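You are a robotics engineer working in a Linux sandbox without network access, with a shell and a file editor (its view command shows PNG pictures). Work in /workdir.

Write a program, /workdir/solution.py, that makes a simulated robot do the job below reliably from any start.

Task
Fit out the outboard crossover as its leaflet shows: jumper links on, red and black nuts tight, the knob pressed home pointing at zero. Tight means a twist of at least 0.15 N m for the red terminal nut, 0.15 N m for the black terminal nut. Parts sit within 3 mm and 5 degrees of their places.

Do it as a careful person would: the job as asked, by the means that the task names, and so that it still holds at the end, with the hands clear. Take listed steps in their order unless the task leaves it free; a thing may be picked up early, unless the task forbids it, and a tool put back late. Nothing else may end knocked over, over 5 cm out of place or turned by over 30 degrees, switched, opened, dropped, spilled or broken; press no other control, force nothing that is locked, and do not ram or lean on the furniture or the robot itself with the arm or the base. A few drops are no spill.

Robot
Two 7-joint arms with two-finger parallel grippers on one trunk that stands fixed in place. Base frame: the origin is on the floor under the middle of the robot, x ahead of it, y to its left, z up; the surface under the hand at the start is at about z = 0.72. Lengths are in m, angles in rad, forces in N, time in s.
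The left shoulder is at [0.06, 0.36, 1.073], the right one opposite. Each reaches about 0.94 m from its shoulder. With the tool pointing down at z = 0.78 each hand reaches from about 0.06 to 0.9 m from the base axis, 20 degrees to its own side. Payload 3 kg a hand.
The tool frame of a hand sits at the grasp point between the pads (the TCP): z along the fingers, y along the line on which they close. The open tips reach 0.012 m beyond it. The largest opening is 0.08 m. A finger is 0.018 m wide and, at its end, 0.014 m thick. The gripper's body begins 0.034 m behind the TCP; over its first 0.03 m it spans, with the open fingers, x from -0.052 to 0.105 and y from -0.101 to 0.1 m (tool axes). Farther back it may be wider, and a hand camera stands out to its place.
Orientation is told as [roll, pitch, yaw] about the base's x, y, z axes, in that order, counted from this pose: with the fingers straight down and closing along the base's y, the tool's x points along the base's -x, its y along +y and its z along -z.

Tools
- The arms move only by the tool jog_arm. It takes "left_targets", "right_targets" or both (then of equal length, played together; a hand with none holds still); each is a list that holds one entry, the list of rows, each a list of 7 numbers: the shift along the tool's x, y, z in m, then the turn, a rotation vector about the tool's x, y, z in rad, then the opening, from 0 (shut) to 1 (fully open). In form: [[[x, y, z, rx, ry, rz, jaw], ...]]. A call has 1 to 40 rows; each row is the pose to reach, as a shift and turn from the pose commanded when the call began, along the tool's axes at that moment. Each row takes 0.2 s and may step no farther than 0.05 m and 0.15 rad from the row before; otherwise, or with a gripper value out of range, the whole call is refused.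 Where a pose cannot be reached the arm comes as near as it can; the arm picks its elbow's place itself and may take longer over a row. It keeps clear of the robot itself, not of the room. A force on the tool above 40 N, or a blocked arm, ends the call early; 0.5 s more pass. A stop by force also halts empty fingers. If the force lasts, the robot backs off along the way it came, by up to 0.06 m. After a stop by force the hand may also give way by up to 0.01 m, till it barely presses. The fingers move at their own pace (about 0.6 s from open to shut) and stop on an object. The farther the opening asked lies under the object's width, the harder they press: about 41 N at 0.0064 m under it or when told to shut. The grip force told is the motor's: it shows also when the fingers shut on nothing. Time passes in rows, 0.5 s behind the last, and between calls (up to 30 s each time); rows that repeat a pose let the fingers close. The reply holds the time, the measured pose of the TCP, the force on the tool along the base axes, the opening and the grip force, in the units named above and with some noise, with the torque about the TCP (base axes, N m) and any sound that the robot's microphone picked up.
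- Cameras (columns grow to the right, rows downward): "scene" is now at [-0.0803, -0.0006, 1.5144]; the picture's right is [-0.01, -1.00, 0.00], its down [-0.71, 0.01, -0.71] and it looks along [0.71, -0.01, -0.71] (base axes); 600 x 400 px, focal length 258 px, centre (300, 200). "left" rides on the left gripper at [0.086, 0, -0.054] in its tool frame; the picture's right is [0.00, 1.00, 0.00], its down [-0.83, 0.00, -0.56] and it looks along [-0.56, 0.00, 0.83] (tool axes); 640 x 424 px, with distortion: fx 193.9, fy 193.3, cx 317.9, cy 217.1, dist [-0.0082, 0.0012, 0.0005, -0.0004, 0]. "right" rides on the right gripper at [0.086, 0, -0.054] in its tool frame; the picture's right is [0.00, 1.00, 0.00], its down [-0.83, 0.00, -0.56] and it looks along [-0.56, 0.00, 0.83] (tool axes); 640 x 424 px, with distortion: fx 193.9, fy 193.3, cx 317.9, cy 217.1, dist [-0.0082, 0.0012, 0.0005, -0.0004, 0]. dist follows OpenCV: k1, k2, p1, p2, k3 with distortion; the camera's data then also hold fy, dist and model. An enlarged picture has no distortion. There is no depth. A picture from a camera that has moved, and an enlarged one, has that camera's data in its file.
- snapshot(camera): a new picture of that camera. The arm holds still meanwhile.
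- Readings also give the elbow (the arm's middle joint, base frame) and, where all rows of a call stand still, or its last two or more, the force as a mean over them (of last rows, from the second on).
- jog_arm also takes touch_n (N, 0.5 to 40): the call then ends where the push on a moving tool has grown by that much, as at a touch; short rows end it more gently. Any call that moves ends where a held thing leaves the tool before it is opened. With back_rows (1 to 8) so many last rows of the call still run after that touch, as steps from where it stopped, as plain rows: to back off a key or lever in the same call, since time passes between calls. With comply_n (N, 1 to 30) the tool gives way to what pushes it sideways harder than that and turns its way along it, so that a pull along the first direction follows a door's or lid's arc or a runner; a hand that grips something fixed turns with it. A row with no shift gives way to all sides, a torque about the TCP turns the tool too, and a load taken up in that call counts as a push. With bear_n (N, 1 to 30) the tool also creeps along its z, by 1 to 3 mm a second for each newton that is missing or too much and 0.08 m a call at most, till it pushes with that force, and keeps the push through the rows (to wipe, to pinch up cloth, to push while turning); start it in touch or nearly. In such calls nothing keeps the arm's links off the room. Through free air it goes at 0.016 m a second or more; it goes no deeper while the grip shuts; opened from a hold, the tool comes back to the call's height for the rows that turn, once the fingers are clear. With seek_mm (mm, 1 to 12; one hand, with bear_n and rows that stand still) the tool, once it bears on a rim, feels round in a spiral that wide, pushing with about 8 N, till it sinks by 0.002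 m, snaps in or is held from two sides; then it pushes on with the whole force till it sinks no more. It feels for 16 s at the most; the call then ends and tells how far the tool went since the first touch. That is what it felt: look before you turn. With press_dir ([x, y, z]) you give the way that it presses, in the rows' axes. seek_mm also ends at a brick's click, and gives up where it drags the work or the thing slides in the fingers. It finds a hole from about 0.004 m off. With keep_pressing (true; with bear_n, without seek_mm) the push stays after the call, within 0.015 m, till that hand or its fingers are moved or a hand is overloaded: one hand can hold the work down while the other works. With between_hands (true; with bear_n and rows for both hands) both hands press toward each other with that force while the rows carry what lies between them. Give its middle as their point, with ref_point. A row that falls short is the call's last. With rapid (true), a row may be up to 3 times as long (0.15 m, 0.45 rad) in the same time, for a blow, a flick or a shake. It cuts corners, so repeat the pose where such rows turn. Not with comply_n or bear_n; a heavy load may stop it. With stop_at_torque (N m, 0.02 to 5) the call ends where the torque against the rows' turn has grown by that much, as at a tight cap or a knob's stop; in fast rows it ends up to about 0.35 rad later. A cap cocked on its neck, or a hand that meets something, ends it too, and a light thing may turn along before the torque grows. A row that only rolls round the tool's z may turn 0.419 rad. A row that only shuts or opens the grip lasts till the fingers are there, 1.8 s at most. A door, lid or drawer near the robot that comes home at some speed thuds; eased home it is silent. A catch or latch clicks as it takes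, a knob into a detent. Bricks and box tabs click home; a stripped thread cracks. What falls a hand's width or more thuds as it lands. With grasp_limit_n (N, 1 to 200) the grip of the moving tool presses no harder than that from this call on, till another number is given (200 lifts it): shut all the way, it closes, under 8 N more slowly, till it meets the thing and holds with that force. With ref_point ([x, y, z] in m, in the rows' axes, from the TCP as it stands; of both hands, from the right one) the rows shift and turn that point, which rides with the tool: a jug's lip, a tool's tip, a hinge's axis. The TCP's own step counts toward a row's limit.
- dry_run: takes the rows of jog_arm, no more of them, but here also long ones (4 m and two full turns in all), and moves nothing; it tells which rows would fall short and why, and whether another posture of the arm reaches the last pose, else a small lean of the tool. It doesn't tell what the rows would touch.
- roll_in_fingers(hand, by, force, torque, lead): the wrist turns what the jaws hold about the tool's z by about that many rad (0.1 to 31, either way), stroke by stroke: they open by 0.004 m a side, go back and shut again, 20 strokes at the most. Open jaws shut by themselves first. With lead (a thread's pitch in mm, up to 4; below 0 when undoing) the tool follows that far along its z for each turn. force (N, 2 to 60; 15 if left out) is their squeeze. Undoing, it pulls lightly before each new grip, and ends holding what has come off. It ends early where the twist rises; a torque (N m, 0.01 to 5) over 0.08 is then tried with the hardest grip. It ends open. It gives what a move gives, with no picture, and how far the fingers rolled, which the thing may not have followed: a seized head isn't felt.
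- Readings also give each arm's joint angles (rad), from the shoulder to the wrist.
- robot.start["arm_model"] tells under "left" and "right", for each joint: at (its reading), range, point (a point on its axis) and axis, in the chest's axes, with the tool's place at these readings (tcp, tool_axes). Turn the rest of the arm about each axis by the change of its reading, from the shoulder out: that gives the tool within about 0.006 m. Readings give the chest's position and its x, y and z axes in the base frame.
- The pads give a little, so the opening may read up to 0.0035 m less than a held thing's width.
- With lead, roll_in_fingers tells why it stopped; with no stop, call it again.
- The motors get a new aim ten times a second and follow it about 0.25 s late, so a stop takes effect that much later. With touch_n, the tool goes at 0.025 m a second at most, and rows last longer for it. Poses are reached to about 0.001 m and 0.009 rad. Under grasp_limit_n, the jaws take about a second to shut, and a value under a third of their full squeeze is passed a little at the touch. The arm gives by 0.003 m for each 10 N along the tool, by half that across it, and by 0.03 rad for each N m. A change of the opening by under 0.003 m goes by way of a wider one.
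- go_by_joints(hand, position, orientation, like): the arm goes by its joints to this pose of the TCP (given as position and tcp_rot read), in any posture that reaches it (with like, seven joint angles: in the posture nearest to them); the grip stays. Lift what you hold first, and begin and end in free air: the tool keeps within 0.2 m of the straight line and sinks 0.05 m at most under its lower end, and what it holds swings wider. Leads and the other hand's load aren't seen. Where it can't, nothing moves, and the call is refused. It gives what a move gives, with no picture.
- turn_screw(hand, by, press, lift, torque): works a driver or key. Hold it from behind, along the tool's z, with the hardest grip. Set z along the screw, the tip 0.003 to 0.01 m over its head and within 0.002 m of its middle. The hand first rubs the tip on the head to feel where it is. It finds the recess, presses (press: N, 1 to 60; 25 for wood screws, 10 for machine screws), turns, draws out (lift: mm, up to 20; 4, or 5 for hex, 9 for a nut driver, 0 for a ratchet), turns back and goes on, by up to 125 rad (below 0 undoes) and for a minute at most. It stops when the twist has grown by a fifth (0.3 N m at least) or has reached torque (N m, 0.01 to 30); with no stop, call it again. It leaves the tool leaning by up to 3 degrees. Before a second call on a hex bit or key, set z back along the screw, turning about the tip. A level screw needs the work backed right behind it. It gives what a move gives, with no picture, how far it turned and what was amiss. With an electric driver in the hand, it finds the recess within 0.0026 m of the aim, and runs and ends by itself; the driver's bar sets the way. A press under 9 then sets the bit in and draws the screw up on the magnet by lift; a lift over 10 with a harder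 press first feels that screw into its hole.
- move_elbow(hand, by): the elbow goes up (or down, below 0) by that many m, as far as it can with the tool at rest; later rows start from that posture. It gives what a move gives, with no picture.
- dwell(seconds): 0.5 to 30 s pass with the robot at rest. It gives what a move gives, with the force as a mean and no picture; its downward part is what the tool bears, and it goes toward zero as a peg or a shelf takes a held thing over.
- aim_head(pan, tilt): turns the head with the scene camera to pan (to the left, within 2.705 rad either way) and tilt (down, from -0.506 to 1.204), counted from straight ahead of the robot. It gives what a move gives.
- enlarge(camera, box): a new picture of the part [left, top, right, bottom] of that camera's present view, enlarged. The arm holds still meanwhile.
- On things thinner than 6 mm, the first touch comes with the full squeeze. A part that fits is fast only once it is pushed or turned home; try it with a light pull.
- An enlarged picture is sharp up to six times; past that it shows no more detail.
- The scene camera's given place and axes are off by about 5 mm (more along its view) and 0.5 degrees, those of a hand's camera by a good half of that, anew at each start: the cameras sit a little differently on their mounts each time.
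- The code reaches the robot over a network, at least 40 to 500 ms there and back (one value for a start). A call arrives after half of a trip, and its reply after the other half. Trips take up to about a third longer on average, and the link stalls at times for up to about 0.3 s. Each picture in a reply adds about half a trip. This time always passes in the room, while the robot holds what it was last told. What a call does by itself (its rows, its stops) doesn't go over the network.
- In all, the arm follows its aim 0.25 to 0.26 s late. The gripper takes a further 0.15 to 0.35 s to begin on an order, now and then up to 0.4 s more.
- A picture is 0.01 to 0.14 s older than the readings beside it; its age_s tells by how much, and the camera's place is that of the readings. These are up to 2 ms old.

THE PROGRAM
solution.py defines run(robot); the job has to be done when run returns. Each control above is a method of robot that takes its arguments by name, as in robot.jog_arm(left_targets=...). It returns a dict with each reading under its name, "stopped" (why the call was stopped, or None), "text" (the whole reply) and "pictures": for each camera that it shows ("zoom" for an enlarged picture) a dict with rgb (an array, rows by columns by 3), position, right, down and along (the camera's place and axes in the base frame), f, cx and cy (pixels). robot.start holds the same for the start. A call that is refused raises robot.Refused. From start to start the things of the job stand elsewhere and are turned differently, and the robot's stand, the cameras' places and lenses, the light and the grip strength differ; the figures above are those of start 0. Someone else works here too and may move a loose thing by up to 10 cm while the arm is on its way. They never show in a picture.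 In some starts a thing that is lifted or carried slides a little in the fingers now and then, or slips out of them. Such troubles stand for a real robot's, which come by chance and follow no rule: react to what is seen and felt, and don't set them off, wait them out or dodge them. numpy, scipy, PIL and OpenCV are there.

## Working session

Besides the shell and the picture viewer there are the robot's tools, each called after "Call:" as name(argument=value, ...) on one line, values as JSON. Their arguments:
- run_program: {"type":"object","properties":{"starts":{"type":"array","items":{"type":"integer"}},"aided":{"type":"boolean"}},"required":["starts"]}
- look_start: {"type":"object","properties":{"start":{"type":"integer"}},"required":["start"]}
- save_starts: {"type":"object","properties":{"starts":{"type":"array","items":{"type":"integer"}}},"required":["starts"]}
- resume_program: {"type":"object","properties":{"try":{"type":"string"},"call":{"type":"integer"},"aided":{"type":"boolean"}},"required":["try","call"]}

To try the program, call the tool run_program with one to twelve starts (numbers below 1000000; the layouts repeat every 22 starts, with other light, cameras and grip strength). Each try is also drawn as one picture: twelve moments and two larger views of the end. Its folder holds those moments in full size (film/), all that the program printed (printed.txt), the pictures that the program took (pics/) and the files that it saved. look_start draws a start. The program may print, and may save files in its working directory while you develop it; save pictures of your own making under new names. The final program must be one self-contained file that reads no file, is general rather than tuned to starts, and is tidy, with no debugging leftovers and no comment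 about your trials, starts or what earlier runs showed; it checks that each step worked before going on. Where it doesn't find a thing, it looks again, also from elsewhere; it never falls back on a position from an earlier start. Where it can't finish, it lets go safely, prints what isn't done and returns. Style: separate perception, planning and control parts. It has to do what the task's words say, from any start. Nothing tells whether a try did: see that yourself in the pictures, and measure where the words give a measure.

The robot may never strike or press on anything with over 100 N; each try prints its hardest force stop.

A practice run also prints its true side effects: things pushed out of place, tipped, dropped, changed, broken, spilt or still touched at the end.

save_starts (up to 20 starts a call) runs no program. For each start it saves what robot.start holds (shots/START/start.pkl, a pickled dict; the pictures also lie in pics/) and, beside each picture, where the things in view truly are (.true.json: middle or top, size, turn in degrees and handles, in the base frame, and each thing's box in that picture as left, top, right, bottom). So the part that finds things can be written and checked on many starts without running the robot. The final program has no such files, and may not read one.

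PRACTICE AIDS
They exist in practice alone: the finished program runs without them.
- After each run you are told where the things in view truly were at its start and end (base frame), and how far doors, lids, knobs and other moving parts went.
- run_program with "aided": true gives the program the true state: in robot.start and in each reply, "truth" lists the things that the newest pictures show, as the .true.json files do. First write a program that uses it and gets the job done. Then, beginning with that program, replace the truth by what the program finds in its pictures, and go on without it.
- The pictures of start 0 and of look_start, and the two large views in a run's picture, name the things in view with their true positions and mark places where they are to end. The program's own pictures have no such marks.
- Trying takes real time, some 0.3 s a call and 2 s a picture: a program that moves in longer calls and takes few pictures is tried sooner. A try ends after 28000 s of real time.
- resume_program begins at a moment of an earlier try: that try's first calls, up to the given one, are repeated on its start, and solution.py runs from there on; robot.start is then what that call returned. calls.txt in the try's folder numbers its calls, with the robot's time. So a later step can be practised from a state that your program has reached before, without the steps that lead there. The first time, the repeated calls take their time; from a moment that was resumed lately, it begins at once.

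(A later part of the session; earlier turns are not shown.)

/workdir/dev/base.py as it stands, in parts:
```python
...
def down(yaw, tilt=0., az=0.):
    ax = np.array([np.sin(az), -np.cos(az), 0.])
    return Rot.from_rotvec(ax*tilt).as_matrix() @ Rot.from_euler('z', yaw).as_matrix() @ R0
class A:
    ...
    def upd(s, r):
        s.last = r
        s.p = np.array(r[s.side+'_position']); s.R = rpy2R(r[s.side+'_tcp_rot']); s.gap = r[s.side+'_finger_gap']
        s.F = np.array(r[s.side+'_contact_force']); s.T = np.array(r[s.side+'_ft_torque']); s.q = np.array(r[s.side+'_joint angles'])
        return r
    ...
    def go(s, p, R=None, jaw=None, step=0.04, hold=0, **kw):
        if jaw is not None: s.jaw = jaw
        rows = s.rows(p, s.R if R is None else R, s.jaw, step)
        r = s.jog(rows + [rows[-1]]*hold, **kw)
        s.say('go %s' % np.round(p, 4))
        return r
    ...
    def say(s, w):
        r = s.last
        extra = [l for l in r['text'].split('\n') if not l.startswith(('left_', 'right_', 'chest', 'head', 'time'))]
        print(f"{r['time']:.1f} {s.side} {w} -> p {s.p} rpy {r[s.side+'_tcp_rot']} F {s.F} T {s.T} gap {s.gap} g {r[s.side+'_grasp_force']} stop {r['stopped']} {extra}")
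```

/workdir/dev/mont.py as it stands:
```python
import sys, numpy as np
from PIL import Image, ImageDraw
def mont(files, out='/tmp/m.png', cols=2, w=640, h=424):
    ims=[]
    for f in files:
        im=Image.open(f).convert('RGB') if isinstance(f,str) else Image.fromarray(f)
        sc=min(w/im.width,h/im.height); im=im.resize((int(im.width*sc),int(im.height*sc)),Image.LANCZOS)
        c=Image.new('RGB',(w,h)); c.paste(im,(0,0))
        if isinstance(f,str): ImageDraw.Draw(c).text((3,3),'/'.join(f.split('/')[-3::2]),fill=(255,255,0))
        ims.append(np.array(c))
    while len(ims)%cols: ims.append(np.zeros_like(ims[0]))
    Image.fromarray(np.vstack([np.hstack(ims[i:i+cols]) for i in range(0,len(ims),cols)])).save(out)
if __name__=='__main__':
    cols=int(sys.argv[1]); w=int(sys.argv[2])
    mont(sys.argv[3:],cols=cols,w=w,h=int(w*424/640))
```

View /tmp/m.png

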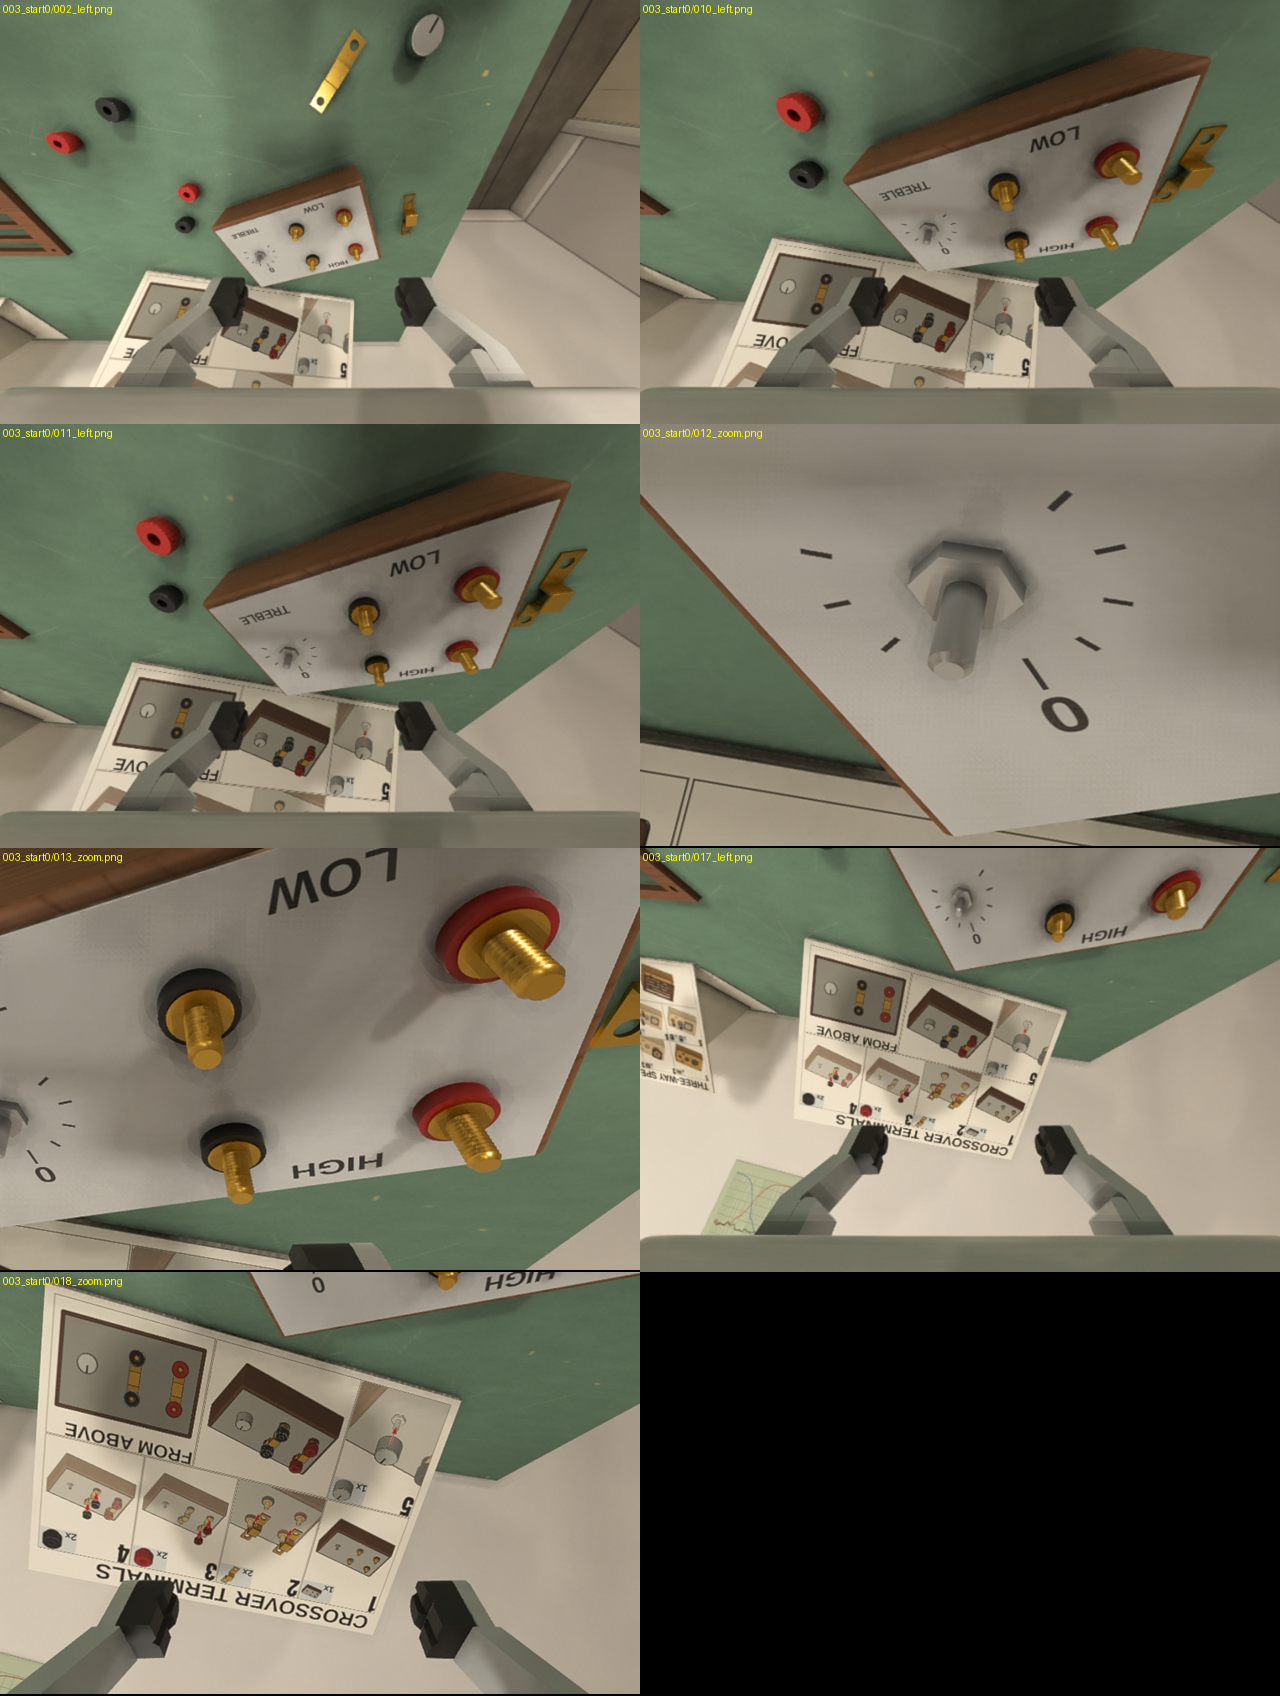

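```bash
cd /workdir/dev; cat >> base.py <<'EOF'
LOG=[]
def look(robot, arm, P, half, tag=''):
    """Enlarged picture around world point P."""
    Rt, pt = arm.R, arm.p
    c0 = robot.start['pictures'][arm.side]
    pos = pt + Rt @ np.array([0.086,0,-0.054]); ax = Rt @ np.array([[0,1,0],[-.828,0,-.5606],[-.5606,0,.828]]).T
    d = ax.T @ (np.array(P)-pos)
    u = c0['cx']+c0['f']*d[0]/d[2]; v = c0['cy']+c0['f']*d[1]/d[2]; w = max(53, c0['f']*half/d[2]); h=w*424/640
    u=np.clip(u,w,640-w); v=np.clip(v,h,424-h)
    r = arm.upd(robot.enlarge(camera=arm.side, box=[int(u-w), int(v-h), int(u+w), int(v+h)])) if False else robot.enlarge(camera=arm.side, box=[int(u-w), int(v-h), int(u+w), int(v+h)])
    pic = dict(r['pictures']['zoom']); pic['tag']=tag; pic['side']=arm.side; pic['tp']=arm.p; pic['tR']=arm.R
    LOG.append(pic); return pic
def save(): pickle.dump(LOG, open('log.pkl','wb'))
EOF
cat > e2.py <<'EOF'
def run(robot):
    L = A(robot, 'left'); Rr = A(robot, 'right')
    B = np.array([0.707,0.041,0.775])
    for yaw, z, off in [(0,0.87,0.03),(-0.8,0.86,0.02),(-1.6,0.86,0.02),(-2.6,0.86,0.03),(-3.6,0.88,0.03),(-1.8,0.93,0.08),(0.8,0.86,0.02),(1.5,0.87,0.04)]:
        p = B + off*np.array([np.cos(yaw),np.sin(yaw),0]); p[2]=z
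        L.go(p, down(yaw)); L.upd(robot.dwell(seconds=0.5)); L.say('dwell');
        look(robot, L, B, 0.13, 'box')
        look(robot, L, B+[0.04,0,0], 0.07, 'posts')
        look(robot, L, B+[-0.06,0,0], 0.04, 'shaft')
    r = robot.enlarge(camera='left', box=[200,250,440,400]); print(list(r), r['text'])
    for nm,P in (('link',[0.622,0.189,0.728]),('knob',[0.698,0.299,0.729])):
        for yaw, z, off in [(1.0,0.80,0.0),(-0.5,0.80,0.05),(-2.0,0.79,0.0)]:
            p = P + off*np.array([np.cos(yaw),np.sin(yaw),0]); p[2]=z
            L.go(p+[0,0,0.05], down(yaw)); L.go(p, down(yaw)); L.upd(robot.dwell(seconds=0.5))
            look(robot, L, P, 0.06 if nm=='link' else 0.03, nm)
    L.go([0.6,0.3,0.95], down(0))
    P=[0.63,-0.236,0.73]
    for yaw, z, off in [(1.0,0.78,0.0),(-0.5,0.80,0.05),(-1.5,0.76,0.0)]:
        p = P + off*np.array([np.cos(yaw),np.sin(yaw),0]); p[2]=z
        Rr.go(p+[0,0,0.05], down(yaw)); Rr.go(p, down(yaw)); Rr.upd(robot.dwell(seconds=0.5))
        look(robot, Rr, P, 0.03, 'nut')
    Rr.go([0.63,-0.15,0.9], down(0), jaw=0.3)
    Rr.go([0.63,-0.15,0.9], down(0), jaw=0.3)
    L.go([0.55,0.08,0.96], down(-1.57))
    Rr.upd(robot.dwell(seconds=0.5)); L.upd(Rr.last)
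    look(robot, L, Rr.p, 0.1, 'hand')
    look(robot, Rr, Rr.p, 0.06, 'hand')
    save()
EOF
cat base.py e2.py > ../solution.py
```

```text
(no output)
```

Call:
run_program(starts=[2])

```text
start 2: the program ran to its end; ended at 87 s after 84 calls; force stops 0; side effects: none; picture: runs/004_start2/film.png
truly, at the start (base frame, m): outboard crossover middle [0.707, 0.041, 0.759], turned 179.0 degrees; jumper link middle [0.622, 0.189, 0.728], turned -120.0 degrees; jumper link middle [0.767, 0.272, 0.728], turned -8.0 degrees; red terminal nut middle [0.699, -0.095, 0.73], turned -14.0 degrees; red terminal nut middle [0.778, -0.216, 0.73], turned -83.0 degrees; black terminal nut middle [0.83, -0.161, 0.73], turned 173.0 degrees; black terminal nut middle [0.63, -0.236, 0.73], turned -67.0 degrees; treble knob middle [0.698, 0.299, 0.729], turned 12.0 degrees; grille peg middle [0.63, -0.407, 0.755], turned -90.0 degrees; grille peg middle [0.63, -0.449, 0.755], turned -90.0 degrees; grille peg middle [0.63, -0.491, 0.755], turned -90.0 degrees; peg block middle [0.63, -0.47, 0.73], turned -90.0 degrees; grille peg middle [0.63, -0.533, 0.755], turned -90.0 degrees
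truly, at the end (base frame, m): outboard crossover middle [0.707, 0.041, 0.759], turned 179.0 degrees; jumper link middle [0.622, 0.189, 0.728], turned -120.0 degrees; jumper link middle [0.767, 0.272, 0.728], turned -8.0 degrees; red terminal nut middle [0.699, -0.095, 0.73], turned -14.0 degrees; red terminal nut middle [0.778, -0.216, 0.73], turned -83.0 degrees; black terminal nut middle [0.83, -0.161, 0.73], turned 173.0 degrees; black terminal nut middle [0.63, -0.236, 0.73], turned -67.0 degrees; treble knob middle [0.698, 0.299, 0.729], turned 12.0 degrees; grille peg middle [0.63, -0.407, 0.755], turned -90.0 degrees; grille peg middle [0.63, -0.449, 0.755], turned -90.0 degrees; peg block middle [0.63, -0.47, 0.73], turned -90.0 degrees; grille peg middle [0.63, -0.491, 0.755], turned -90.0 degrees; slatted grille middle [0.8, -0.435, 0.725], turned -90.0 degrees; grille peg middle [0.63, -0.533, 0.755], turned -90.0 degrees; leaflet middle [1.017, 0.035, 0.853], turned -84.0 degrees
69, -4.538]"]
60.6 left go [0.698 0.299 0.79 ] -> p [0.6977 0.2979 0.7902] rpy [-0.003, 0.0, -1.999] F [-0.4 -0.2  0.8] T [0.05 0.01 0.  ] gap 0.0799 g 0.1 stop None ["left joints allow a turn about the tool's z of: [2.269, -4.538]"]
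65.4 left go [0.6  0.3  0.95] -> p [0.5995 0.3013 0.9506] rpy [-0.002, 0.002, 0.0] F [-0.6 -0.2  0.1] T [-0.03  0.02 -0.02] gap 0.0799 g 0.1 stop None ["left joints allow a turn about the tool's z of: [3.84, -1.92]"]
67.6 right go [ 0.63  -0.236  0.83 ] -> p [ 0.6284 -0.2354  0.8307] rpy [-0.002, 0.005, 1.002] F [-0.3  0.   0.6] T [ 0.02 -0.02  0.02] gap 0.08 g 0.0 stop None ["right joints allow a turn about the tool's z of: [3.491, -3.491]"]
68.6 right go [ 0.63  -0.236  0.78 ] -> p [ 0.6311 -0.2355  0.7797] rpy [0.002, -0.003, 1.0] F [-0.2 -0.3  0. ] T [0.01 0.   0.  ] gap 0.08 g 0.1 stop None ["right joints allow a turn about the tool's z of: [3.491, -3.491]"]
72.6 right go [ 0.6739 -0.26    0.85  ] -> p [ 0.674  -0.2611  0.8498] rpy [0.004, -0.002, -0.503] F [-0.4 -0.8 -0.2] T [-0.01 -0.02  0.01] gap 0.08 g 0.1 stop None ["right joints allow a turn about the tool's z of: [1.92, -4.887]"]
73.6 right go [ 0.6739 -0.26    0.8   ] -> p [ 0.6748 -0.2594  0.8003] rpy [0.002, 0.0, -0.503] F [-1.1 -0.6  0.6] T [ 0.01 -0.01 -0.02] gap 0.08 g 0.1 stop None ["right joints allow a turn about the tool's z of: [1.92, -4.887]"]
77.0 right go [ 0.63  -0.236  0.81 ] -> p [ 0.6303 -0.2366  0.8104] rpy [0.0, -0.007, -1.499] F [ 0.7  0.2 -0.8] T [ 0.    0.02 -0.01] gap 0.08 g 0.1 stop None ["right joints allow a turn about the tool's z of: [1.047, -5.934]"]
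78.0 right go [ 0.63  -0.236  0.76 ] -> p [ 0.6299 -0.235   0.7599] rpy [-0.002, 0.002, -1.496] F [ 0.2  0.  -0.9] T [-0.03 -0.02  0.  ] gap 0.08 g 0.0 stop None ["right joints allow a turn about the tool's z of: [1.047, -5.934]"]
81.9 right go [ 0.63 -0.15  0.9 ] -> p [ 0.6294 -0.1504  0.9002] rpy [-0.002, 0.0, 0.007] F [ 0.3 -0.1 -0.2] T [0.   0.02 0.02] gap 0.0241 g 0.1 stop None ["right joints allow a turn about the tool's z of: [2.269, -4.538]"]
82.7 right go [ 0.63 -0.15  0.9 ] -> p [ 0.6295 -0.1507  0.9002] rpy [0.0, 0.0, -0.005] F [-0.3 -0.2 -0.5] T [ 0.01 -0.02  0.05] gap 0.0241 g 0.1 stop None ["right joints allow a turn about the tool's z of: [2.269, -4.538]"]
85.8 left go [0.55 0.08 0.96] -> p [0.551  0.0797 0.9593] rpy [-0.002, 0.002, -1.571] F [ 0.2 -0.7  0.3] T [ 0.01 -0.01 -0.02] gap 0.0799 g 0.0 stop None ["left joints allow a turn about the tool's z of: [3.142, -3.142]"]
```

```bash
cd /workdir; ls runs/004_start2; head -6 runs/004_start2/printed.txt | cut -c1-130; grep -n "times" runs/004_start2/printed.txt | cut -c1-300; cat > /tmp/a.py <<'EOF'
import pickle, numpy as np, sys
sys.path.insert(0,'dev')
from mont import mont
np.set_printoptions(precision=4,suppress=True,linewidth=150)
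L=pickle.load(open('runs/004_start2/log.pkl','rb'))
for i in (0,1,3,6,9,12,15,30,31,33):
    p=L[i]; C=np.array([p['right'],p['down'],p['along']]).T
    print(i,p['tag'],p['tR'].T@(p['position']-p['tp']),(p['tR'].T@C).ravel(),p['f'],p['cx'],p['cy'],p['rgb'].shape)
mont([L[i]['rgb'] for i in (6,7,8,24,26,27,29,30,32,33,34,17)],cols=3,w=480,h=318)
EOF
python3 /tmp/a.py
```

```text
calls.txt
film
film.png
log.pkl
pics
printed.txt
solution.py
2.2 left go [0.737 0.041 0.87 ] -> p [0.7363 0.0409 0.8703] rpy [0.002, 0.001, 0.0] F [-0.8  0.5  1.1] T [-0.04 -0.03 -0.02] gap 0
3.3 left dwell -> p [0.7363 0.041  0.8695] rpy [0.0, 0.0, 0.0] F [0.  1.2 0.6] T [-0.03 -0.01 -0.01] gap 0.0799 g 0.0 stop None []
5.4 left go [0.7209 0.0267 0.86  ] -> p [0.7211 0.0265 0.8607] rpy [0.003, 0.0, -0.805] F [ 0.2 -0.2 -0.3] T [-0.01  0.    0.01] g
6.5 left dwell -> p [0.7211 0.0267 0.8609] rpy [0.004, 0.0, -0.801] F [ 0.8 -0.8  0.4] T [0.01 0.   0.02] gap 0.0799 g 0.1 stop No
8.7 left go [0.7064 0.021  0.86  ] -> p [0.7064 0.0207 0.8595] rpy [-0.001, 0.002, -1.602] F [ 0.5  0.4 -0.3] T [-0.02  0.    0.02
9.7 left dwell -> p [0.7065 0.0205 0.8599] rpy [-0.001, 0.002, -1.599] F [0.3 0.3 0.4] T [ 0.02 -0.01 -0.01] gap 0.0799 g 0.1 stop
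17:['stopped', 'text', '2.65 times; it has an f, cx and cy of its own', 'pictures'] 2.65 times; it has an f, cx and cy of its own
0 box [ 0.0855 -0.0002 -0.0538] [-0.0018 -0.8276 -0.5613  1.     -0.0017 -0.0006 -0.0005 -0.5613  0.8276] 374.5 320.2 301.8 (422, 640, 3)
1 posts [ 0.0855 -0.0002 -0.0538] [-0.0018 -0.8276 -0.5613  1.     -0.0017 -0.0006 -0.0005 -0.5613  0.8276] 798.8 321.5 228.1 (422, 640, 3)
3 box [ 0.0854  0.0002 -0.0539] [-0.0009 -0.8279 -0.5608  1.0001 -0.0007 -0.0006  0.0002 -0.5609  0.8279] 369.7 321.2 270.6 (422, 640, 3)
6 box [ 0.0861  0.0005 -0.0539] [-0.0009 -0.827  -0.5623  1.      0.0002 -0.002   0.0018 -0.5624  0.827 ] 368.0 321.2 269.4 (422, 640, 3)
9 box [ 0.0868  0.0009 -0.0541] [-0.0016 -0.8267 -0.5627  1.     -0.0005 -0.0022  0.0015 -0.5626  0.8267] 353.0 320.2 288.4 (422, 640, 3)
12 box [ 0.0872 -0.0003 -0.0542] [ 0.0001 -0.8262 -0.5635  1.      0.0006 -0.0007  0.0009 -0.5633  0.8262] 396.6 321.3 319.5 (422, 640, 3)
15 box [ 0.086   0.0007 -0.0538] [-0.0018 -0.8277 -0.5611  1.0001 -0.0004 -0.0027  0.0021 -0.5611  0.8278] 423.2 321.5 481.7 (422, 640, 3)
30 nut [ 0.086   0.0001 -0.0544] [-0.0009 -0.8263 -0.5631  1.     -0.0017  0.0008 -0.0016 -0.5632  0.8263] 1148.7 319.2 107.6 (422, 640, 3)
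31 nut [ 0.0865  0.0002 -0.0545] [ 0.     -0.8272 -0.562   0.9999  0.0004 -0.0006  0.0007 -0.562   0.8273] 1161.0 331.3 591.2 (422, 640, 3)
33 hand [ 0.086   0.0008 -0.0539] [-0.0014 -0.828  -0.5607  1.     -0.0006 -0.0016  0.001  -0.5607  0.828 ] 855.7 71.9 -420.7 (422, 640, 3)
```

View /tmp/m.png

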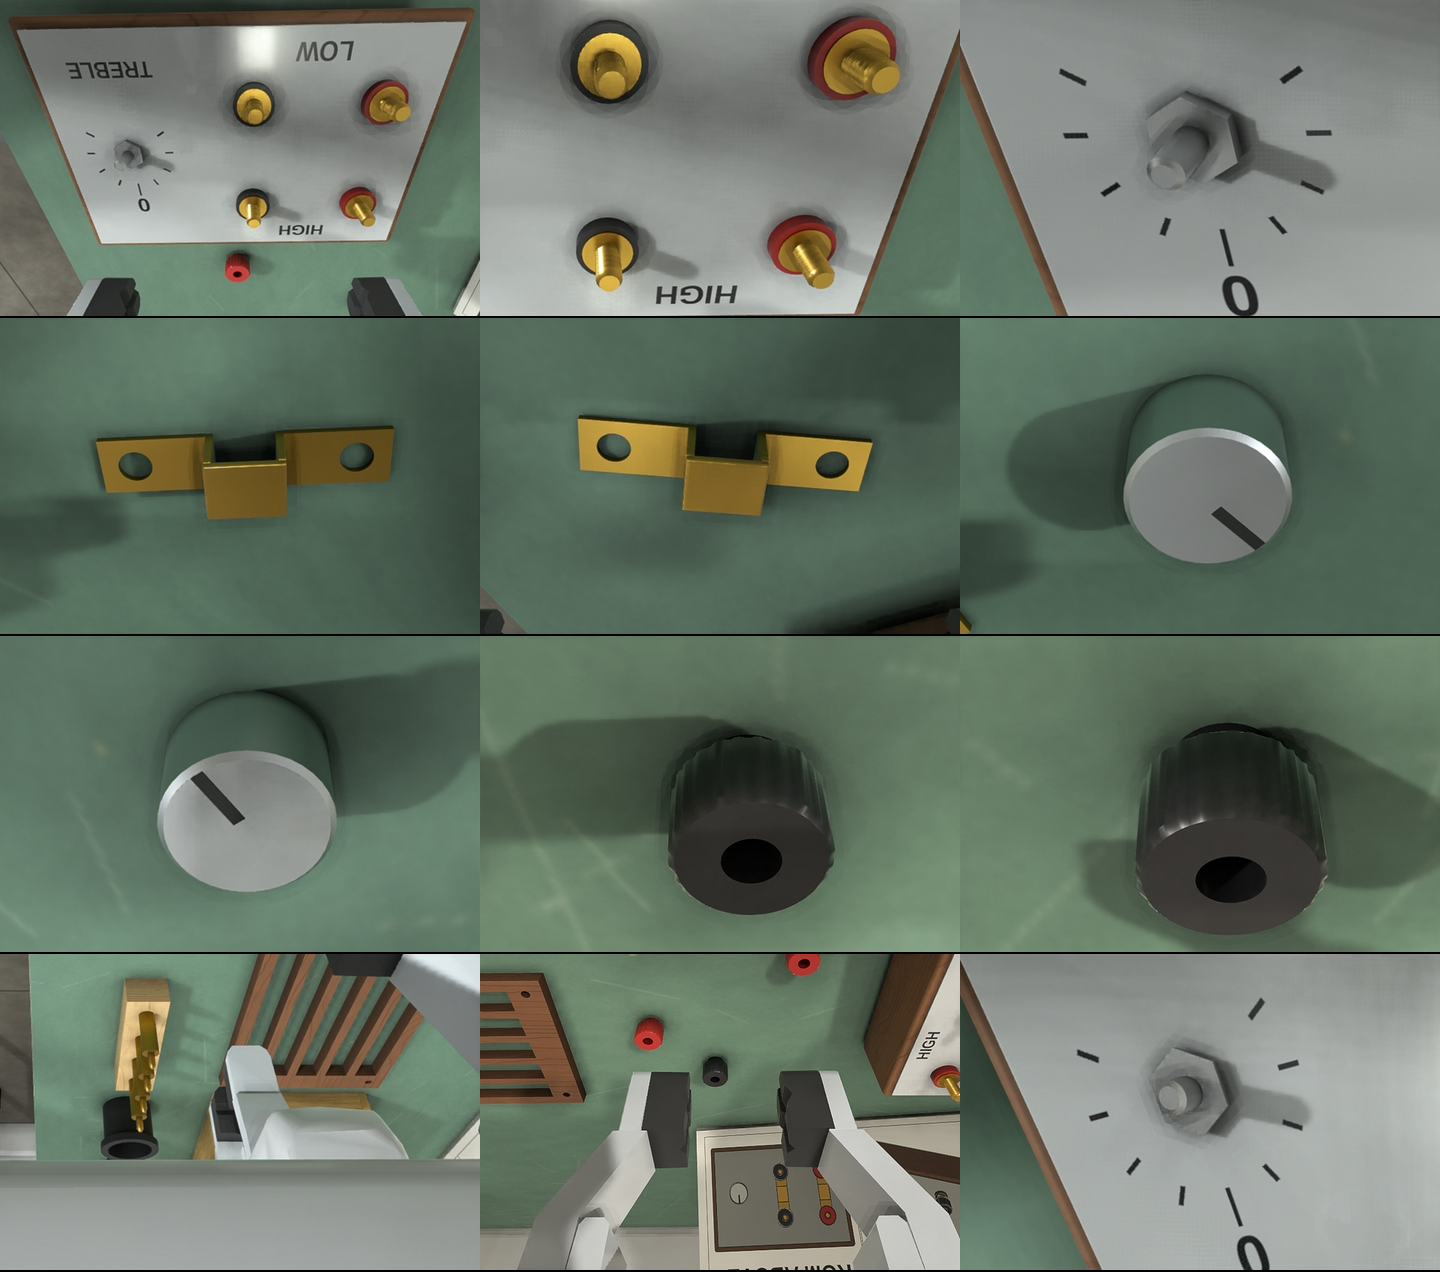

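```bash
cd /workdir; cat > /tmp/a.py <<'EOF'
import pickle, numpy as np, sys, cv2
sys.path.insert(0,'dev')
from mont import mont
L=pickle.load(open('runs/004_start2/log.pkl','rb'))
def rect(p,c,yaw,z,hx,hy,res):
    xs=np.arange(-hx,hx,res); ys=np.arange(hy,-hy,-res); X,Y=np.meshgrid(xs,ys)
    P=np.stack([c[0]+X*np.cos(yaw)-Y*np.sin(yaw),c[1]+X*np.sin(yaw)+Y*np.cos(yaw),X*0+z],-1)-p['position']
    d=P@p['along']; u=p['cx']+p['f']*(P@p['right'])/d-.5; v=p['cy']+p['f']*(P@p['down'])/d-.5
    im=cv2.remap(p['rgb'],u.astype('f4'),v.astype('f4'),cv2.INTER_LINEAR)
    for k in range(-11,12):
        x=int((hx+k*.01)/res); cv2.line(im,(x,0),(x,6 if k%5 else 14),(255,255,0))
        y=int((hy+k*.01)/res); cv2.line(im,(0,y),(6 if k%5 else 14,y),(255,255,0))
    return im
mont([rect(L[i],[0.707,0.041],np.radians(179),z,0.11,0.073,0.00034) for z in (0.77,) for i in (0,6,12,21)])
EOF
python3 /tmp/a.py
```

```text
(no output)
```

View /tmp/m.png

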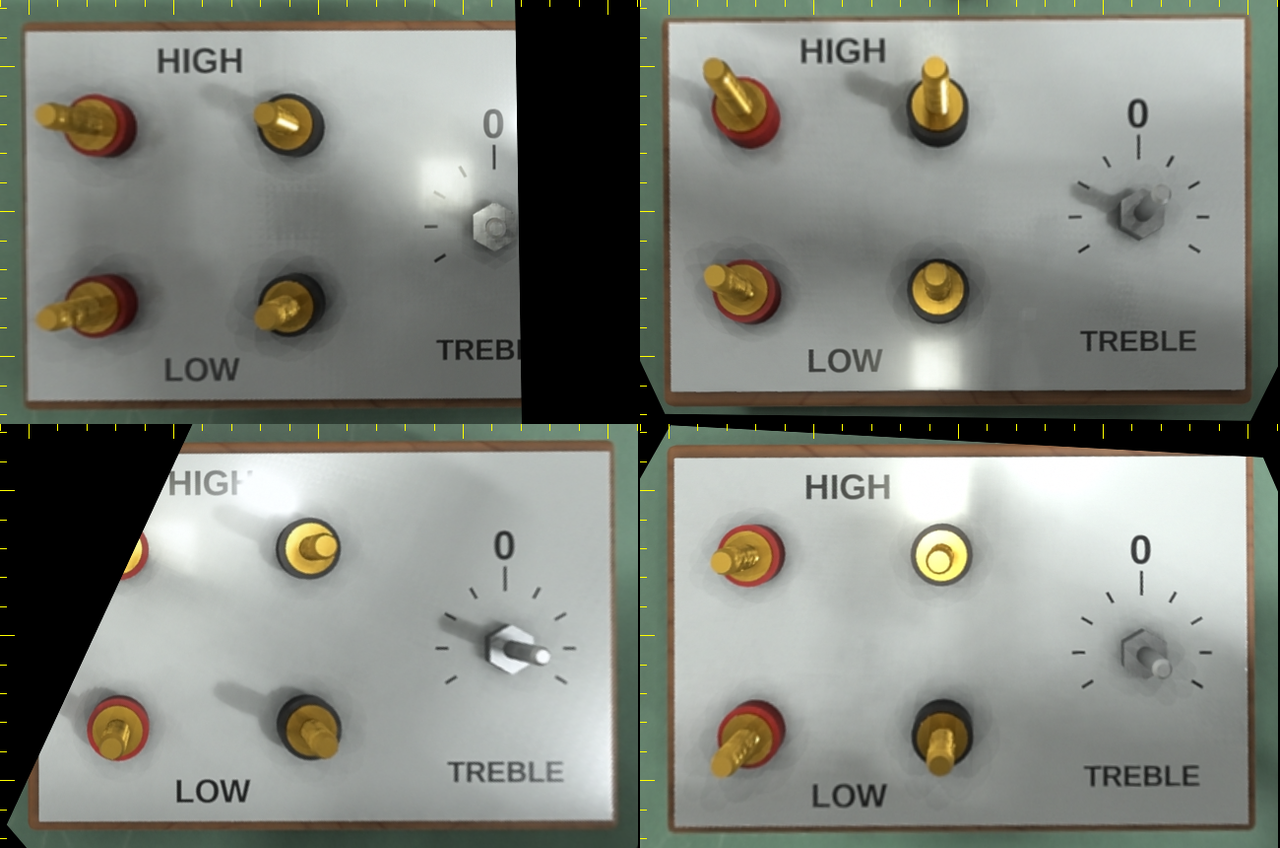

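```bash
cd /workdir/dev; cat > meas.py <<'EOF'
import pickle, numpy as np, sys, cv2
from scipy.spatial.transform import Rotation as Rot
from scipy.optimize import least_squares
from scipy.ndimage import map_coordinates
np.set_printoptions(precision=4,suppress=True,linewidth=150)
def feat(rgb):
    x=cv2.GaussianBlur(rgb.astype('f4'),(0,0),0.8)+12
    l=np.log(x); return np.stack([l.mean(2)*0.7, (l[...,0]-l[...,1])*1.2, ((l[...,0]+l[...,1])/2-l[...,2])*1.0],-1)
def ring(x,y,z,r,n=32):
    a=np.arange(n)*2*np.pi/n
    return np.c_[x+r*np.cos(a),y+r*np.sin(a),z+0*a], np.c_[-np.sin(a),np.cos(a),0*a]
def seg(a,b,n):
    a,b=np.array(a,float),np.array(b,float); t=(np.arange(n)+.5)[:,None]/n
    return a+(b-a)*t, np.tile((b-a)/np.linalg.norm(b-a),(n,1))
def sil(x,y,z0,z1,r,c,n=6):
    d=np.array([c[0]-x,c[1]-y]); D=max(np.linalg.norm(d),r*1.01); a0=np.arctan2(d[1],d[0]); h=np.arccos(r/D)
    return [seg([x+r*np.cos(a),y+r*np.sin(a),z0],[x+r*np.cos(a),y+r*np.sin(a),z1],n) for a in (a0-h,a0+h)]
def hidden(P,c,cyls,boxes=()):
    D=c-P; D/=np.linalg.norm(D,axis=1)[:,None]
    Q=P[:,None]+D[:,None]*np.arange(0.0006,0.05,0.0006)[None,:,None]; h=np.zeros(len(P),bool)
    for x,y,z0,z1,r in cyls: h|=((np.hypot(Q[...,0]-x,Q[...,1]-y)<r-1e-4)&(Q[...,2]>z0)&(Q[...,2]<z1-1e-4)).any(1)
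    for lo,hi in boxes: h|=((Q>np.array(lo)+5e-5)&(Q<np.array(hi)-5e-5)).all(2).any(1)
    return h
def cam(p,m,src):
    C=np.array([p['right'],p['down'],p['along']]).T; o=p['position']
    if src=='tcp':
        C=p['tR']@np.array([[0,1,0],[-.828,0,-.5606],[-.5606,0,.828]]).T; o=p['tp']+p['tR']@[0.086,0,-0.054]
    U,_,V=np.linalg.svd(C); C=U@V
    return o+C@m[:3], C@Rot.from_rotvec(m[3:6]).as_matrix(), p['f']*(1+m[6])
def proj(p,cm,P):
    o,C,f=cm; d=(P-o)@C; return np.c_[p['cx']-.5+f*d[:,0]/d[:,2],p['cy']-.5+f*d[:,1]/d[:,2]], d[:,2]
def fit(pics,model,par,free,m,mfree,src='cam',widths=(4,3,2,1.2,.8,.6,.5,.4),draw=None):
    F=[feat(p['rgb']) for p in pics]; m=m.copy(); par=dict(par)
    def world(par,cm):
        R=Rot.from_euler('z',par['yaw']).as_matrix(); t=np.array([par['x'],par['y'],par['z']]); c=R.T@(cm[0]-t)
        E,cy,bx=model(par,c); P=np.vstack([e[0] for e in E]); T=np.vstack([e[1] for e in E])
        return P@R.T+t,T@R.T,(P,c,cy,bx)
    for w in widths:
        obs=[]
        for p,f in zip(pics,F):
            cm=cam(p,m,src); P,T,hv=world(par,cm); uv,d=proj(p,cm,P); t=proj(p,cm,P+T*1e-4)[0]-uv; t/=np.linalg.norm(t,axis=1)[:,None]; n=np.c_[-t[:,1],t[:,0]]
            ok=~hidden(*hv)&(uv[:,0]>5)&(uv[:,0]<634)&(uv[:,1]>5)&(uv[:,1]<416)
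            W=np.maximum(w*1e-3*cm[2]/d,2.); s=np.linspace(-1,1,41)[None]*W[:,None]
            def S(o):
                q=uv[:,None]+n[:,None]*(s+o)[...,None]
                return sum(np.stack([map_coordinates(f[...,k],[q[...,1]+j*t[:,1,None],q[...,0]+j*t[:,0,None]],order=1,mode='nearest') for k in range(3)],-1) for j in(-1.5,0,1.5))/3
            g=np.linalg.norm(S(.7)-S(-.7),axis=2); k=np.argmax(g*np.exp(-.5*(s/W[:,None])**2),1); ok&=(k>0)&(k<40); i=np.arange(len(k))
            k=np.clip(k,1,39)
            for _ in range(4): k=np.clip(k+(g[i,k+1]>g[i,k]).astype(int)-(g[i,k-1]>g[i,k]),1,39)
            ok&=g[i,k]>0.03
            obs.append((ok,uv+n*s[i,k][:,None],n,d/cm[2]*1e3))
        x0=np.r_[[par[k] for k in free],m[mfree]]
        def unpack(x):
            q=dict(par); q.update(zip(free,x)); mm=m.copy(); mm[mfree]=x[len(free):]; return q,mm
        def res(x,split=False):
            q,mm=unpack(x); out=[]
            for p,(ok,tg,n,sc) in zip(pics,obs):
                cm=cam(p,mm,src); uv,_=proj(p,cm,world(q,cm)[0]); out.append((((uv-tg)*n).sum(1)*sc)[ok])
            return out if split else np.r_[np.concatenate(out),(x-x0)*30]
        r=least_squares(res,x0,loss='cauchy',f_scale=w/4,x_scale=1e-3,max_nfev=8); par,m=unpack(r.x)
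    print('median res mm',np.array([np.median(abs(a)) for a in res(r.x,True)]).round(2))
    print({k:round(float(v)*1000,2) for k,v in par.items()},'mount',m*1000)
    ims=[]
    for p,(ok,tg,n,sc) in zip(pics,obs):
        im=p['rgb'].copy(); cm=cam(p,m,src); P,T,hv=world(par,cm); uv,_=proj(p,cm,P)
        for a,o in zip(uv[~hidden(*hv)],ok[~hidden(*hv)]): cv2.circle(im,(int(a[0]*16),int(a[1]*16)),20,(0,255,255) if o else (255,0,255),-1,cv2.LINE_AA,4)
        ims.append(im)
    return par,m,ims
def box(q,c):
    E=[];cy=[]; hx,hy=q['hx'],q['hy']
    cs=[[-hx,-hy,0],[hx,-hy,0],[hx,hy,0],[-hx,hy,0]]
    E+=[seg(cs[i],cs[(i+1)%4],24) for i in range(4)]
    for x in (q['xr'],q['xb']):
        for y in (q['yh'],q['yl']):
            E+=[ring(x,y,0,q['ri']),ring(x,y,q['hi'],q['ri']),ring(x,y,q['hs'],q['rs']),ring(x,y,q['hp'],q['rt'],12)]+sil(x,y,q['hs']+.006,q['hp']-.002,q['rp'],c)
            cy+=[(x,y,-.001,q['hi'],q['ri']),(x,y,0,q['hs'],q['rs']),(x,y,0,q['hp']-.001,q['rp'])]
    E+=[ring(q['xs'],q['ys'],q['hk'],q['rkt'],12)]+sil(q['xs'],q['ys'],.008,q['hk']-.002,q['rk'],c)
    return E,cy,[]
if __name__=='__main__':
    from mont import mont
    L=pickle.load(open('../runs/004_start2/log.pkl','rb'))
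    par=dict(x=.707,y=.041,z=.771,yaw=np.radians(179),hx=.098,hy=.063,xr=-.07,xb=-.006,yh=.03,yl=-.03,ri=.011,hi=.005,rs=.008,hs=.0065,hp=.026,rt=.003,rp=.004,xs=.062,ys=0,hk=.02,rkt=.0023,rk=.003)
    pics=[L[i] for i in range(0,24,3)]
    par,m,ims=fit(pics,box,par,['x','y','z','yaw'],np.zeros(7),[0,1,2],widths=(5,4,3,2))
    par,m,ims=fit(L[:24],box,par,list(par),m,[0,1,2,3,4,5],widths=(2.5,1.5,1,.7,.5))
    pickle.dump((par,m),open('/tmp/boxfit.pkl','wb'))
    fit(L[:24],box,par,['x','y','z','yaw'],m,[0,1,2,3,4,5,6],widths=(.7,.5))
    fit(L[:24],box,par,['x','y','z','yaw'],m,[0,1,2,3,4,5],src='tcp',widths=(1,.7,.5))
    mont([ims[i] for i in (1,7,8,2)])
EOF
time python3 meas.py
```

```text
median res mm [0.69 0.61 0.62 0.62 0.68 0.87 0.65 0.72]
{'x': 707.15, 'y': 41.22, 'z': 770.47, 'yaw': 3129.31, 'hx': 98.0, 'hy': 63.0, 'xr': -70.0, 'xb': -6.0, 'yh': 30.0, 'yl': -30.0, 'ri': 11.0, 'hi': 5.0, 'rs': 8.0, 'hs': 6.5, 'hp': 26.0, 'rt': 3.0, 'rp': 4.0, 'xs': 62.0, 'ys': 0.0, 'hk': 20.0, 'rkt': 2.3, 'rk': 3.0} mount [-0.6725 -1.5725  0.504   0.      0.      0.      0.    ]
median res mm [0.15 0.07 0.07 0.16 0.09 0.18 0.13 0.09 0.03 0.22 0.18 0.22 0.1  0.08 0.05 0.07 0.07 0.15 0.16 0.08 0.17 0.11 0.08 0.03]
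{'x': 706.97, 'y': 41.21, 'z': 778.13, 'yaw': 3126.45, 'hx': 95.04, 'hy': 61.09, 'xr': -68.29, 'xb': -6.15, 'yh': 29.09, 'yl': -28.99, 'ri': 9.91, 'hi': 4.42, 'rs': 8.2, 'hs': 5.74, 'hp': 20.66, 'rt': 2.98, 'rp': 3.92, 'xs': 60.16, 'ys': 0.58, 'hk': 20.82, 'rkt': 1.31, 'rk': 1.6} mount [-0.94    1.9282 -1.2152  3.1493  0.6002  2.5934  0.    ]
median res mm [0.15 0.07 0.05 0.15 0.08 0.23 0.13 0.08 0.05 0.21 0.18 0.2  0.1  0.08 0.1  0.08 0.07 0.12 0.15 0.08 0.23 0.13 0.08 0.05]
{'x': 706.97, 'y': 41.22, 'z': 777.85, 'yaw': 3126.56, 'hx': 95.04, 'hy': 61.09, 'xr': -68.29, 'xb': -6.15, 'yh': 29.09, 'yl': -28.99, 'ri': 9.91, 'hi': 4.42, 'rs': 8.2, 'hs': 5.74, 'hp': 20.66, 'rt': 2.98, 'rp': 3.92, 'xs': 60.16, 'ys': 0.58, 'hk': 20.82, 'rkt': 1.31, 'rk': 1.6} mount [-0.939   1.7425 -0.6329  3.0391  0.6124  2.5296 -2.3922]
median res mm [0.15 0.07 0.05 0.14 0.08 0.03 0.15 0.1  0.18 0.16 0.15 0.25 0.17 0.18 0.07 0.07 0.08 0.1  0.14 0.12 0.29 0.13 0.08 0.18]
{'x': 706.51, 'y': 41.33, 'z': 778.72, 'yaw': 3128.89, 'hx': 95.04, 'hy': 61.09, 'xr': -68.29, 'xb': -6.15, 'yh': 29.09, 'yl': -28.99, 'ri': 9.91, 'hi': 4.42, 'rs': 8.2, 'hs': 5.74, 'hp': 20.66, 'rt': 2.98, 'rp': 3.92, 'xs': 60.16, 'ys': 0.58, 'hk': 20.82, 'rkt': 1.31, 'rk': 1.6} mount [-0.9509  2.3062 -1.6844  2.9681  0.1786  1.2597  0.    ]
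real	1m1.870s
user	1m5.205s
sys	0m0.392s
```

View /tmp/m.png

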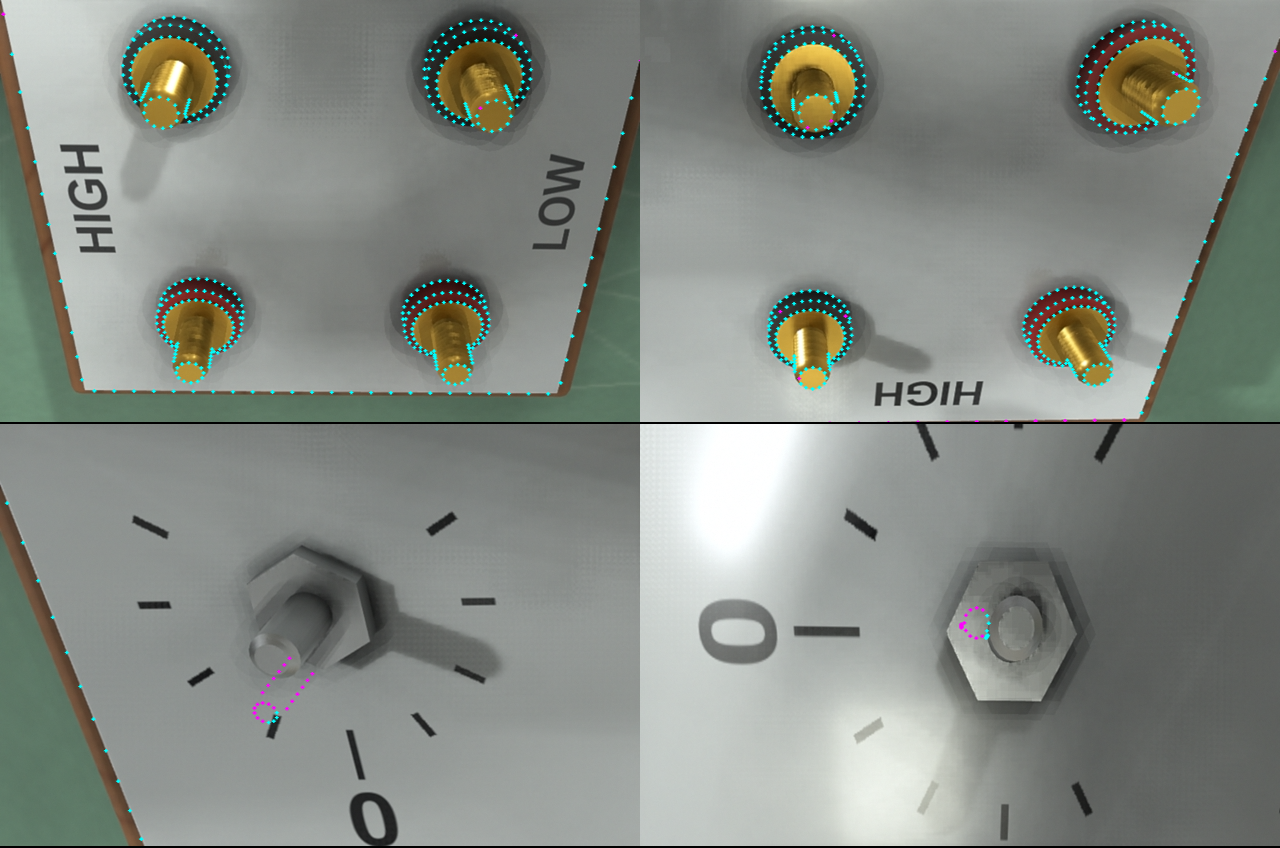

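```bash
cd /workdir/dev; cat > meas2.py <<'EOF'
from meas import *
from mont import mont
L=pickle.load(open('../runs/004_start2/log.pkl','rb'))
par,m=pickle.load(open('/tmp/boxfit.pkl','rb'))
def shaft(q,c):
    E=[ring(q['xs'],q['ys'],q['hk'],q['rkt'],16)]+sil(q['xs'],q['ys'],.005,q['hk']-.002,q['rk'],c)
    for a in np.radians(np.arange(-30,211,30)):
        d=np.array([np.cos(a),np.sin(a),0]); n=np.array([-d[1],d[0],0]); o=np.array([q['xt'],q['yt'],0])
        for s in(-1,1): E.append(seg(o+d*.0205+n*s*q['wt'],o+d*.023+n*s*q['wt'],3))
    return E,[],[]
p=dict(x=par['x'],y=par['y'],z=par['z'],yaw=par['yaw'],xs=.06,ys=-.002,hk=.016,rkt=.0021,rk=.003,xt=.06,yt=-.002,wt=.0004)
p,_,i0=fit(L[2:24:3],shaft,p,['xs','ys','hk','xt','yt'],m,[],widths=(2,1.5,1,.6))
p,_,i0=fit(L[2:24:3],shaft,p,['xs','ys','hk','xt','yt','rkt','rk','wt'],m,[],widths=(.6,.4,.3))
def link(q,c):
    l,w,t,a,h=q['l'],q['w'],q['t'],q['a'],q['h']; E=[]
    for s in(-1,1):
        E+=[ring(0,s*q['hy'],t,q['r'],24),seg([-w,s*l,t],[w,s*l,t],8),seg([-w,s*a,h],[w,s*a,h],8),seg([s*w,-a,h],[s*w,a,h],8)]
        for e in(-1,1): E+=[seg([e*w,s*a,t],[e*w,s*l,t],10)]
    return E,[],[([-w,-a,0],[w,a,h])]
p=dict(x=.622,y=.189,z=.72,yaw=np.radians(-120),l=.038,w=.008,t=.0015,a=.01,h=.016,hy=.029,r=.0045)
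p,_,i1=fit(L[24:27],link,p,['x','y','yaw'],m,[],widths=(2,1.5,1))
p,_,i1=fit(L[24:27],link,p,[k for k in p if k!='z'],m,[],widths=(1,.7,.5,.4))
def knob(q,c):
    E=[ring(0,0,q['h'],q['rt'],48),ring(0,0,q['h']-q['c'],q['r'],48),ring(0,0,0,q['r'],48)]+sil(0,0,0,q['h']-q['c'],q['r'],c)
    E+=[seg([s*q['w'],.004,q['h']],[s*q['w'],.012,q['h']],8) for s in(-1,1)]+[seg([-q['w'],q['y0'],q['h']],[q['w'],q['y0'],q['h']],3)]
    return E,[(0,0,-.001,q['h']-q['c'],q['r'])],[]
p=dict(x=.698,y=.299,z=.72,yaw=np.radians(12),h=.0185,rt=.013,c=.001,r=.014,w=.001,y0=.003)
p,_,i2=fit(L[27:30],knob,p,['x','y','yaw','h'],m,[],widths=(1.5,1))
p,_,i2=fit(L[27:30],knob,p,[k for k in p if k!='z'],m,[],widths=(.7,.5,.4))
def nut(q,c):
    E=[ring(0,0,q['h'],q['rh'],32),ring(0,0,q['h'],q['rt'],48),ring(0,0,q['hn'],q['r'],48),ring(0,0,0,q['rn'],48)]+sil(0,0,q['hn'],q['h']-.001,q['r'],c)
    return E,[(0,0,q['hn'],q['h']-.001,q['r']),(0,0,-.001,q['hn'],q['rn'])],[]
p=dict(x=.630,y=-.236,z=.72,yaw=0,h=.02,rh=.0043,rt=.011,r=.0118,hn=.004,rn=.009)
p,mr,i3=fit(L[30:33],nut,p,['x','y'],np.zeros(7),[0,1,2],widths=(4,3,2,1.5,1))
p,mr,i3=fit(L[30:33],nut,p,['x','y','rh','rt','r','hn','rn'],mr,[0,1,2],widths=(1,.7,.5,.4))
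mont([i0[2],i1[0],i1[1],i2[0],i3[0],i3[2]],cols=3,w=480,h=318)
EOF
time python3 meas2.py
```

```text
median res mm [0.1  0.08 0.12 0.11 0.08 0.06 0.07 0.06]
{'x': 706.97, 'y': 41.21, 'z': 778.13, 'yaw': 3126.45, 'xs': 59.96, 'ys': -3.97, 'hk': 16.22, 'rkt': 2.1, 'rk': 3.0, 'xt': 59.94, 'yt': -4.01, 'wt': 0.4} mount [-0.94    1.9282 -1.2152  3.1493  0.6002  2.5934  0.    ]
median res mm [0.05 0.06 0.08 0.11 0.06 0.06 0.03 0.03]
{'x': 706.97, 'y': 41.21, 'z': 778.13, 'yaw': 3126.45, 'xs': 59.95, 'ys': -3.96, 'hk': 16.11, 'rkt': 1.98, 'rk': 2.98, 'xt': 59.94, 'yt': -4.0, 'wt': 0.44} mount [-0.94    1.9282 -1.2152  3.1493  0.6002  2.5934  0.    ]
median res mm [0.37 0.23 0.3 ]
{'x': 623.06, 'y': 189.1, 'z': 720.0, 'yaw': -2090.8, 'l': 38.0, 'w': 8.0, 't': 1.5, 'a': 10.0, 'h': 16.0, 'hy': 29.0, 'r': 4.5} mount [-0.94    1.9282 -1.2152  3.1493  0.6002  2.5934  0.    ]
median res mm [0.09 0.06 0.04]
{'x': 623.15, 'y': 189.16, 'z': 720.0, 'yaw': -2091.63, 'l': 38.21, 'w': 8.14, 't': 2.02, 'a': 10.01, 'h': 15.46, 'hy': 29.05, 'r': 4.26} mount [-0.94    1.9282 -1.2152  3.1493  0.6002  2.5934  0.    ]
median res mm [0.1  0.11 0.13]
{'x': 698.26, 'y': 298.72, 'z': 720.0, 'yaw': 204.58, 'h': 19.08, 'rt': 13.0, 'c': 1.0, 'r': 14.0, 'w': 1.0, 'y0': 3.0} mount [-0.94    1.9282 -1.2152  3.1493  0.6002  2.5934  0.    ]
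median res mm [0.09 0.06 0.08]
{'x': 698.24, 'y': 298.71, 'z': 720.0, 'yaw': 205.42, 'h': 19.2, 'rt': 13.01, 'c': 1.24, 'r': 13.97, 'w': 1.08, 'y0': 3.02} mount [-0.94    1.9282 -1.2152  3.1493  0.6002  2.5934  0.    ]
median res mm [0.22 0.26 0.3 ]
{'x': 629.04, 'y': -233.68, 'z': 720.0, 'yaw': 0.0, 'h': 20.0, 'rh': 4.3, 'rt': 11.0, 'r': 11.8, 'hn': 4.0, 'rn': 9.0} mount [-2.2569 -3.1236 -1.1233  0.      0.      0.      0.    ]
median res mm [0.03 0.04 0.23]
{'x': 628.89, 'y': -233.71, 'z': 720.0, 'yaw': 0.0, 'h': 20.0, 'rh': 4.53, 'rt': 11.49, 'r': 12.28, 'hn': 4.96, 'rn': 8.92} mount [-2.2477 -3.176  -2.2688  0.      0.      0.      0.    ]
real	0m7.299s
user	0m6.222s
sys	0m0.220s
```

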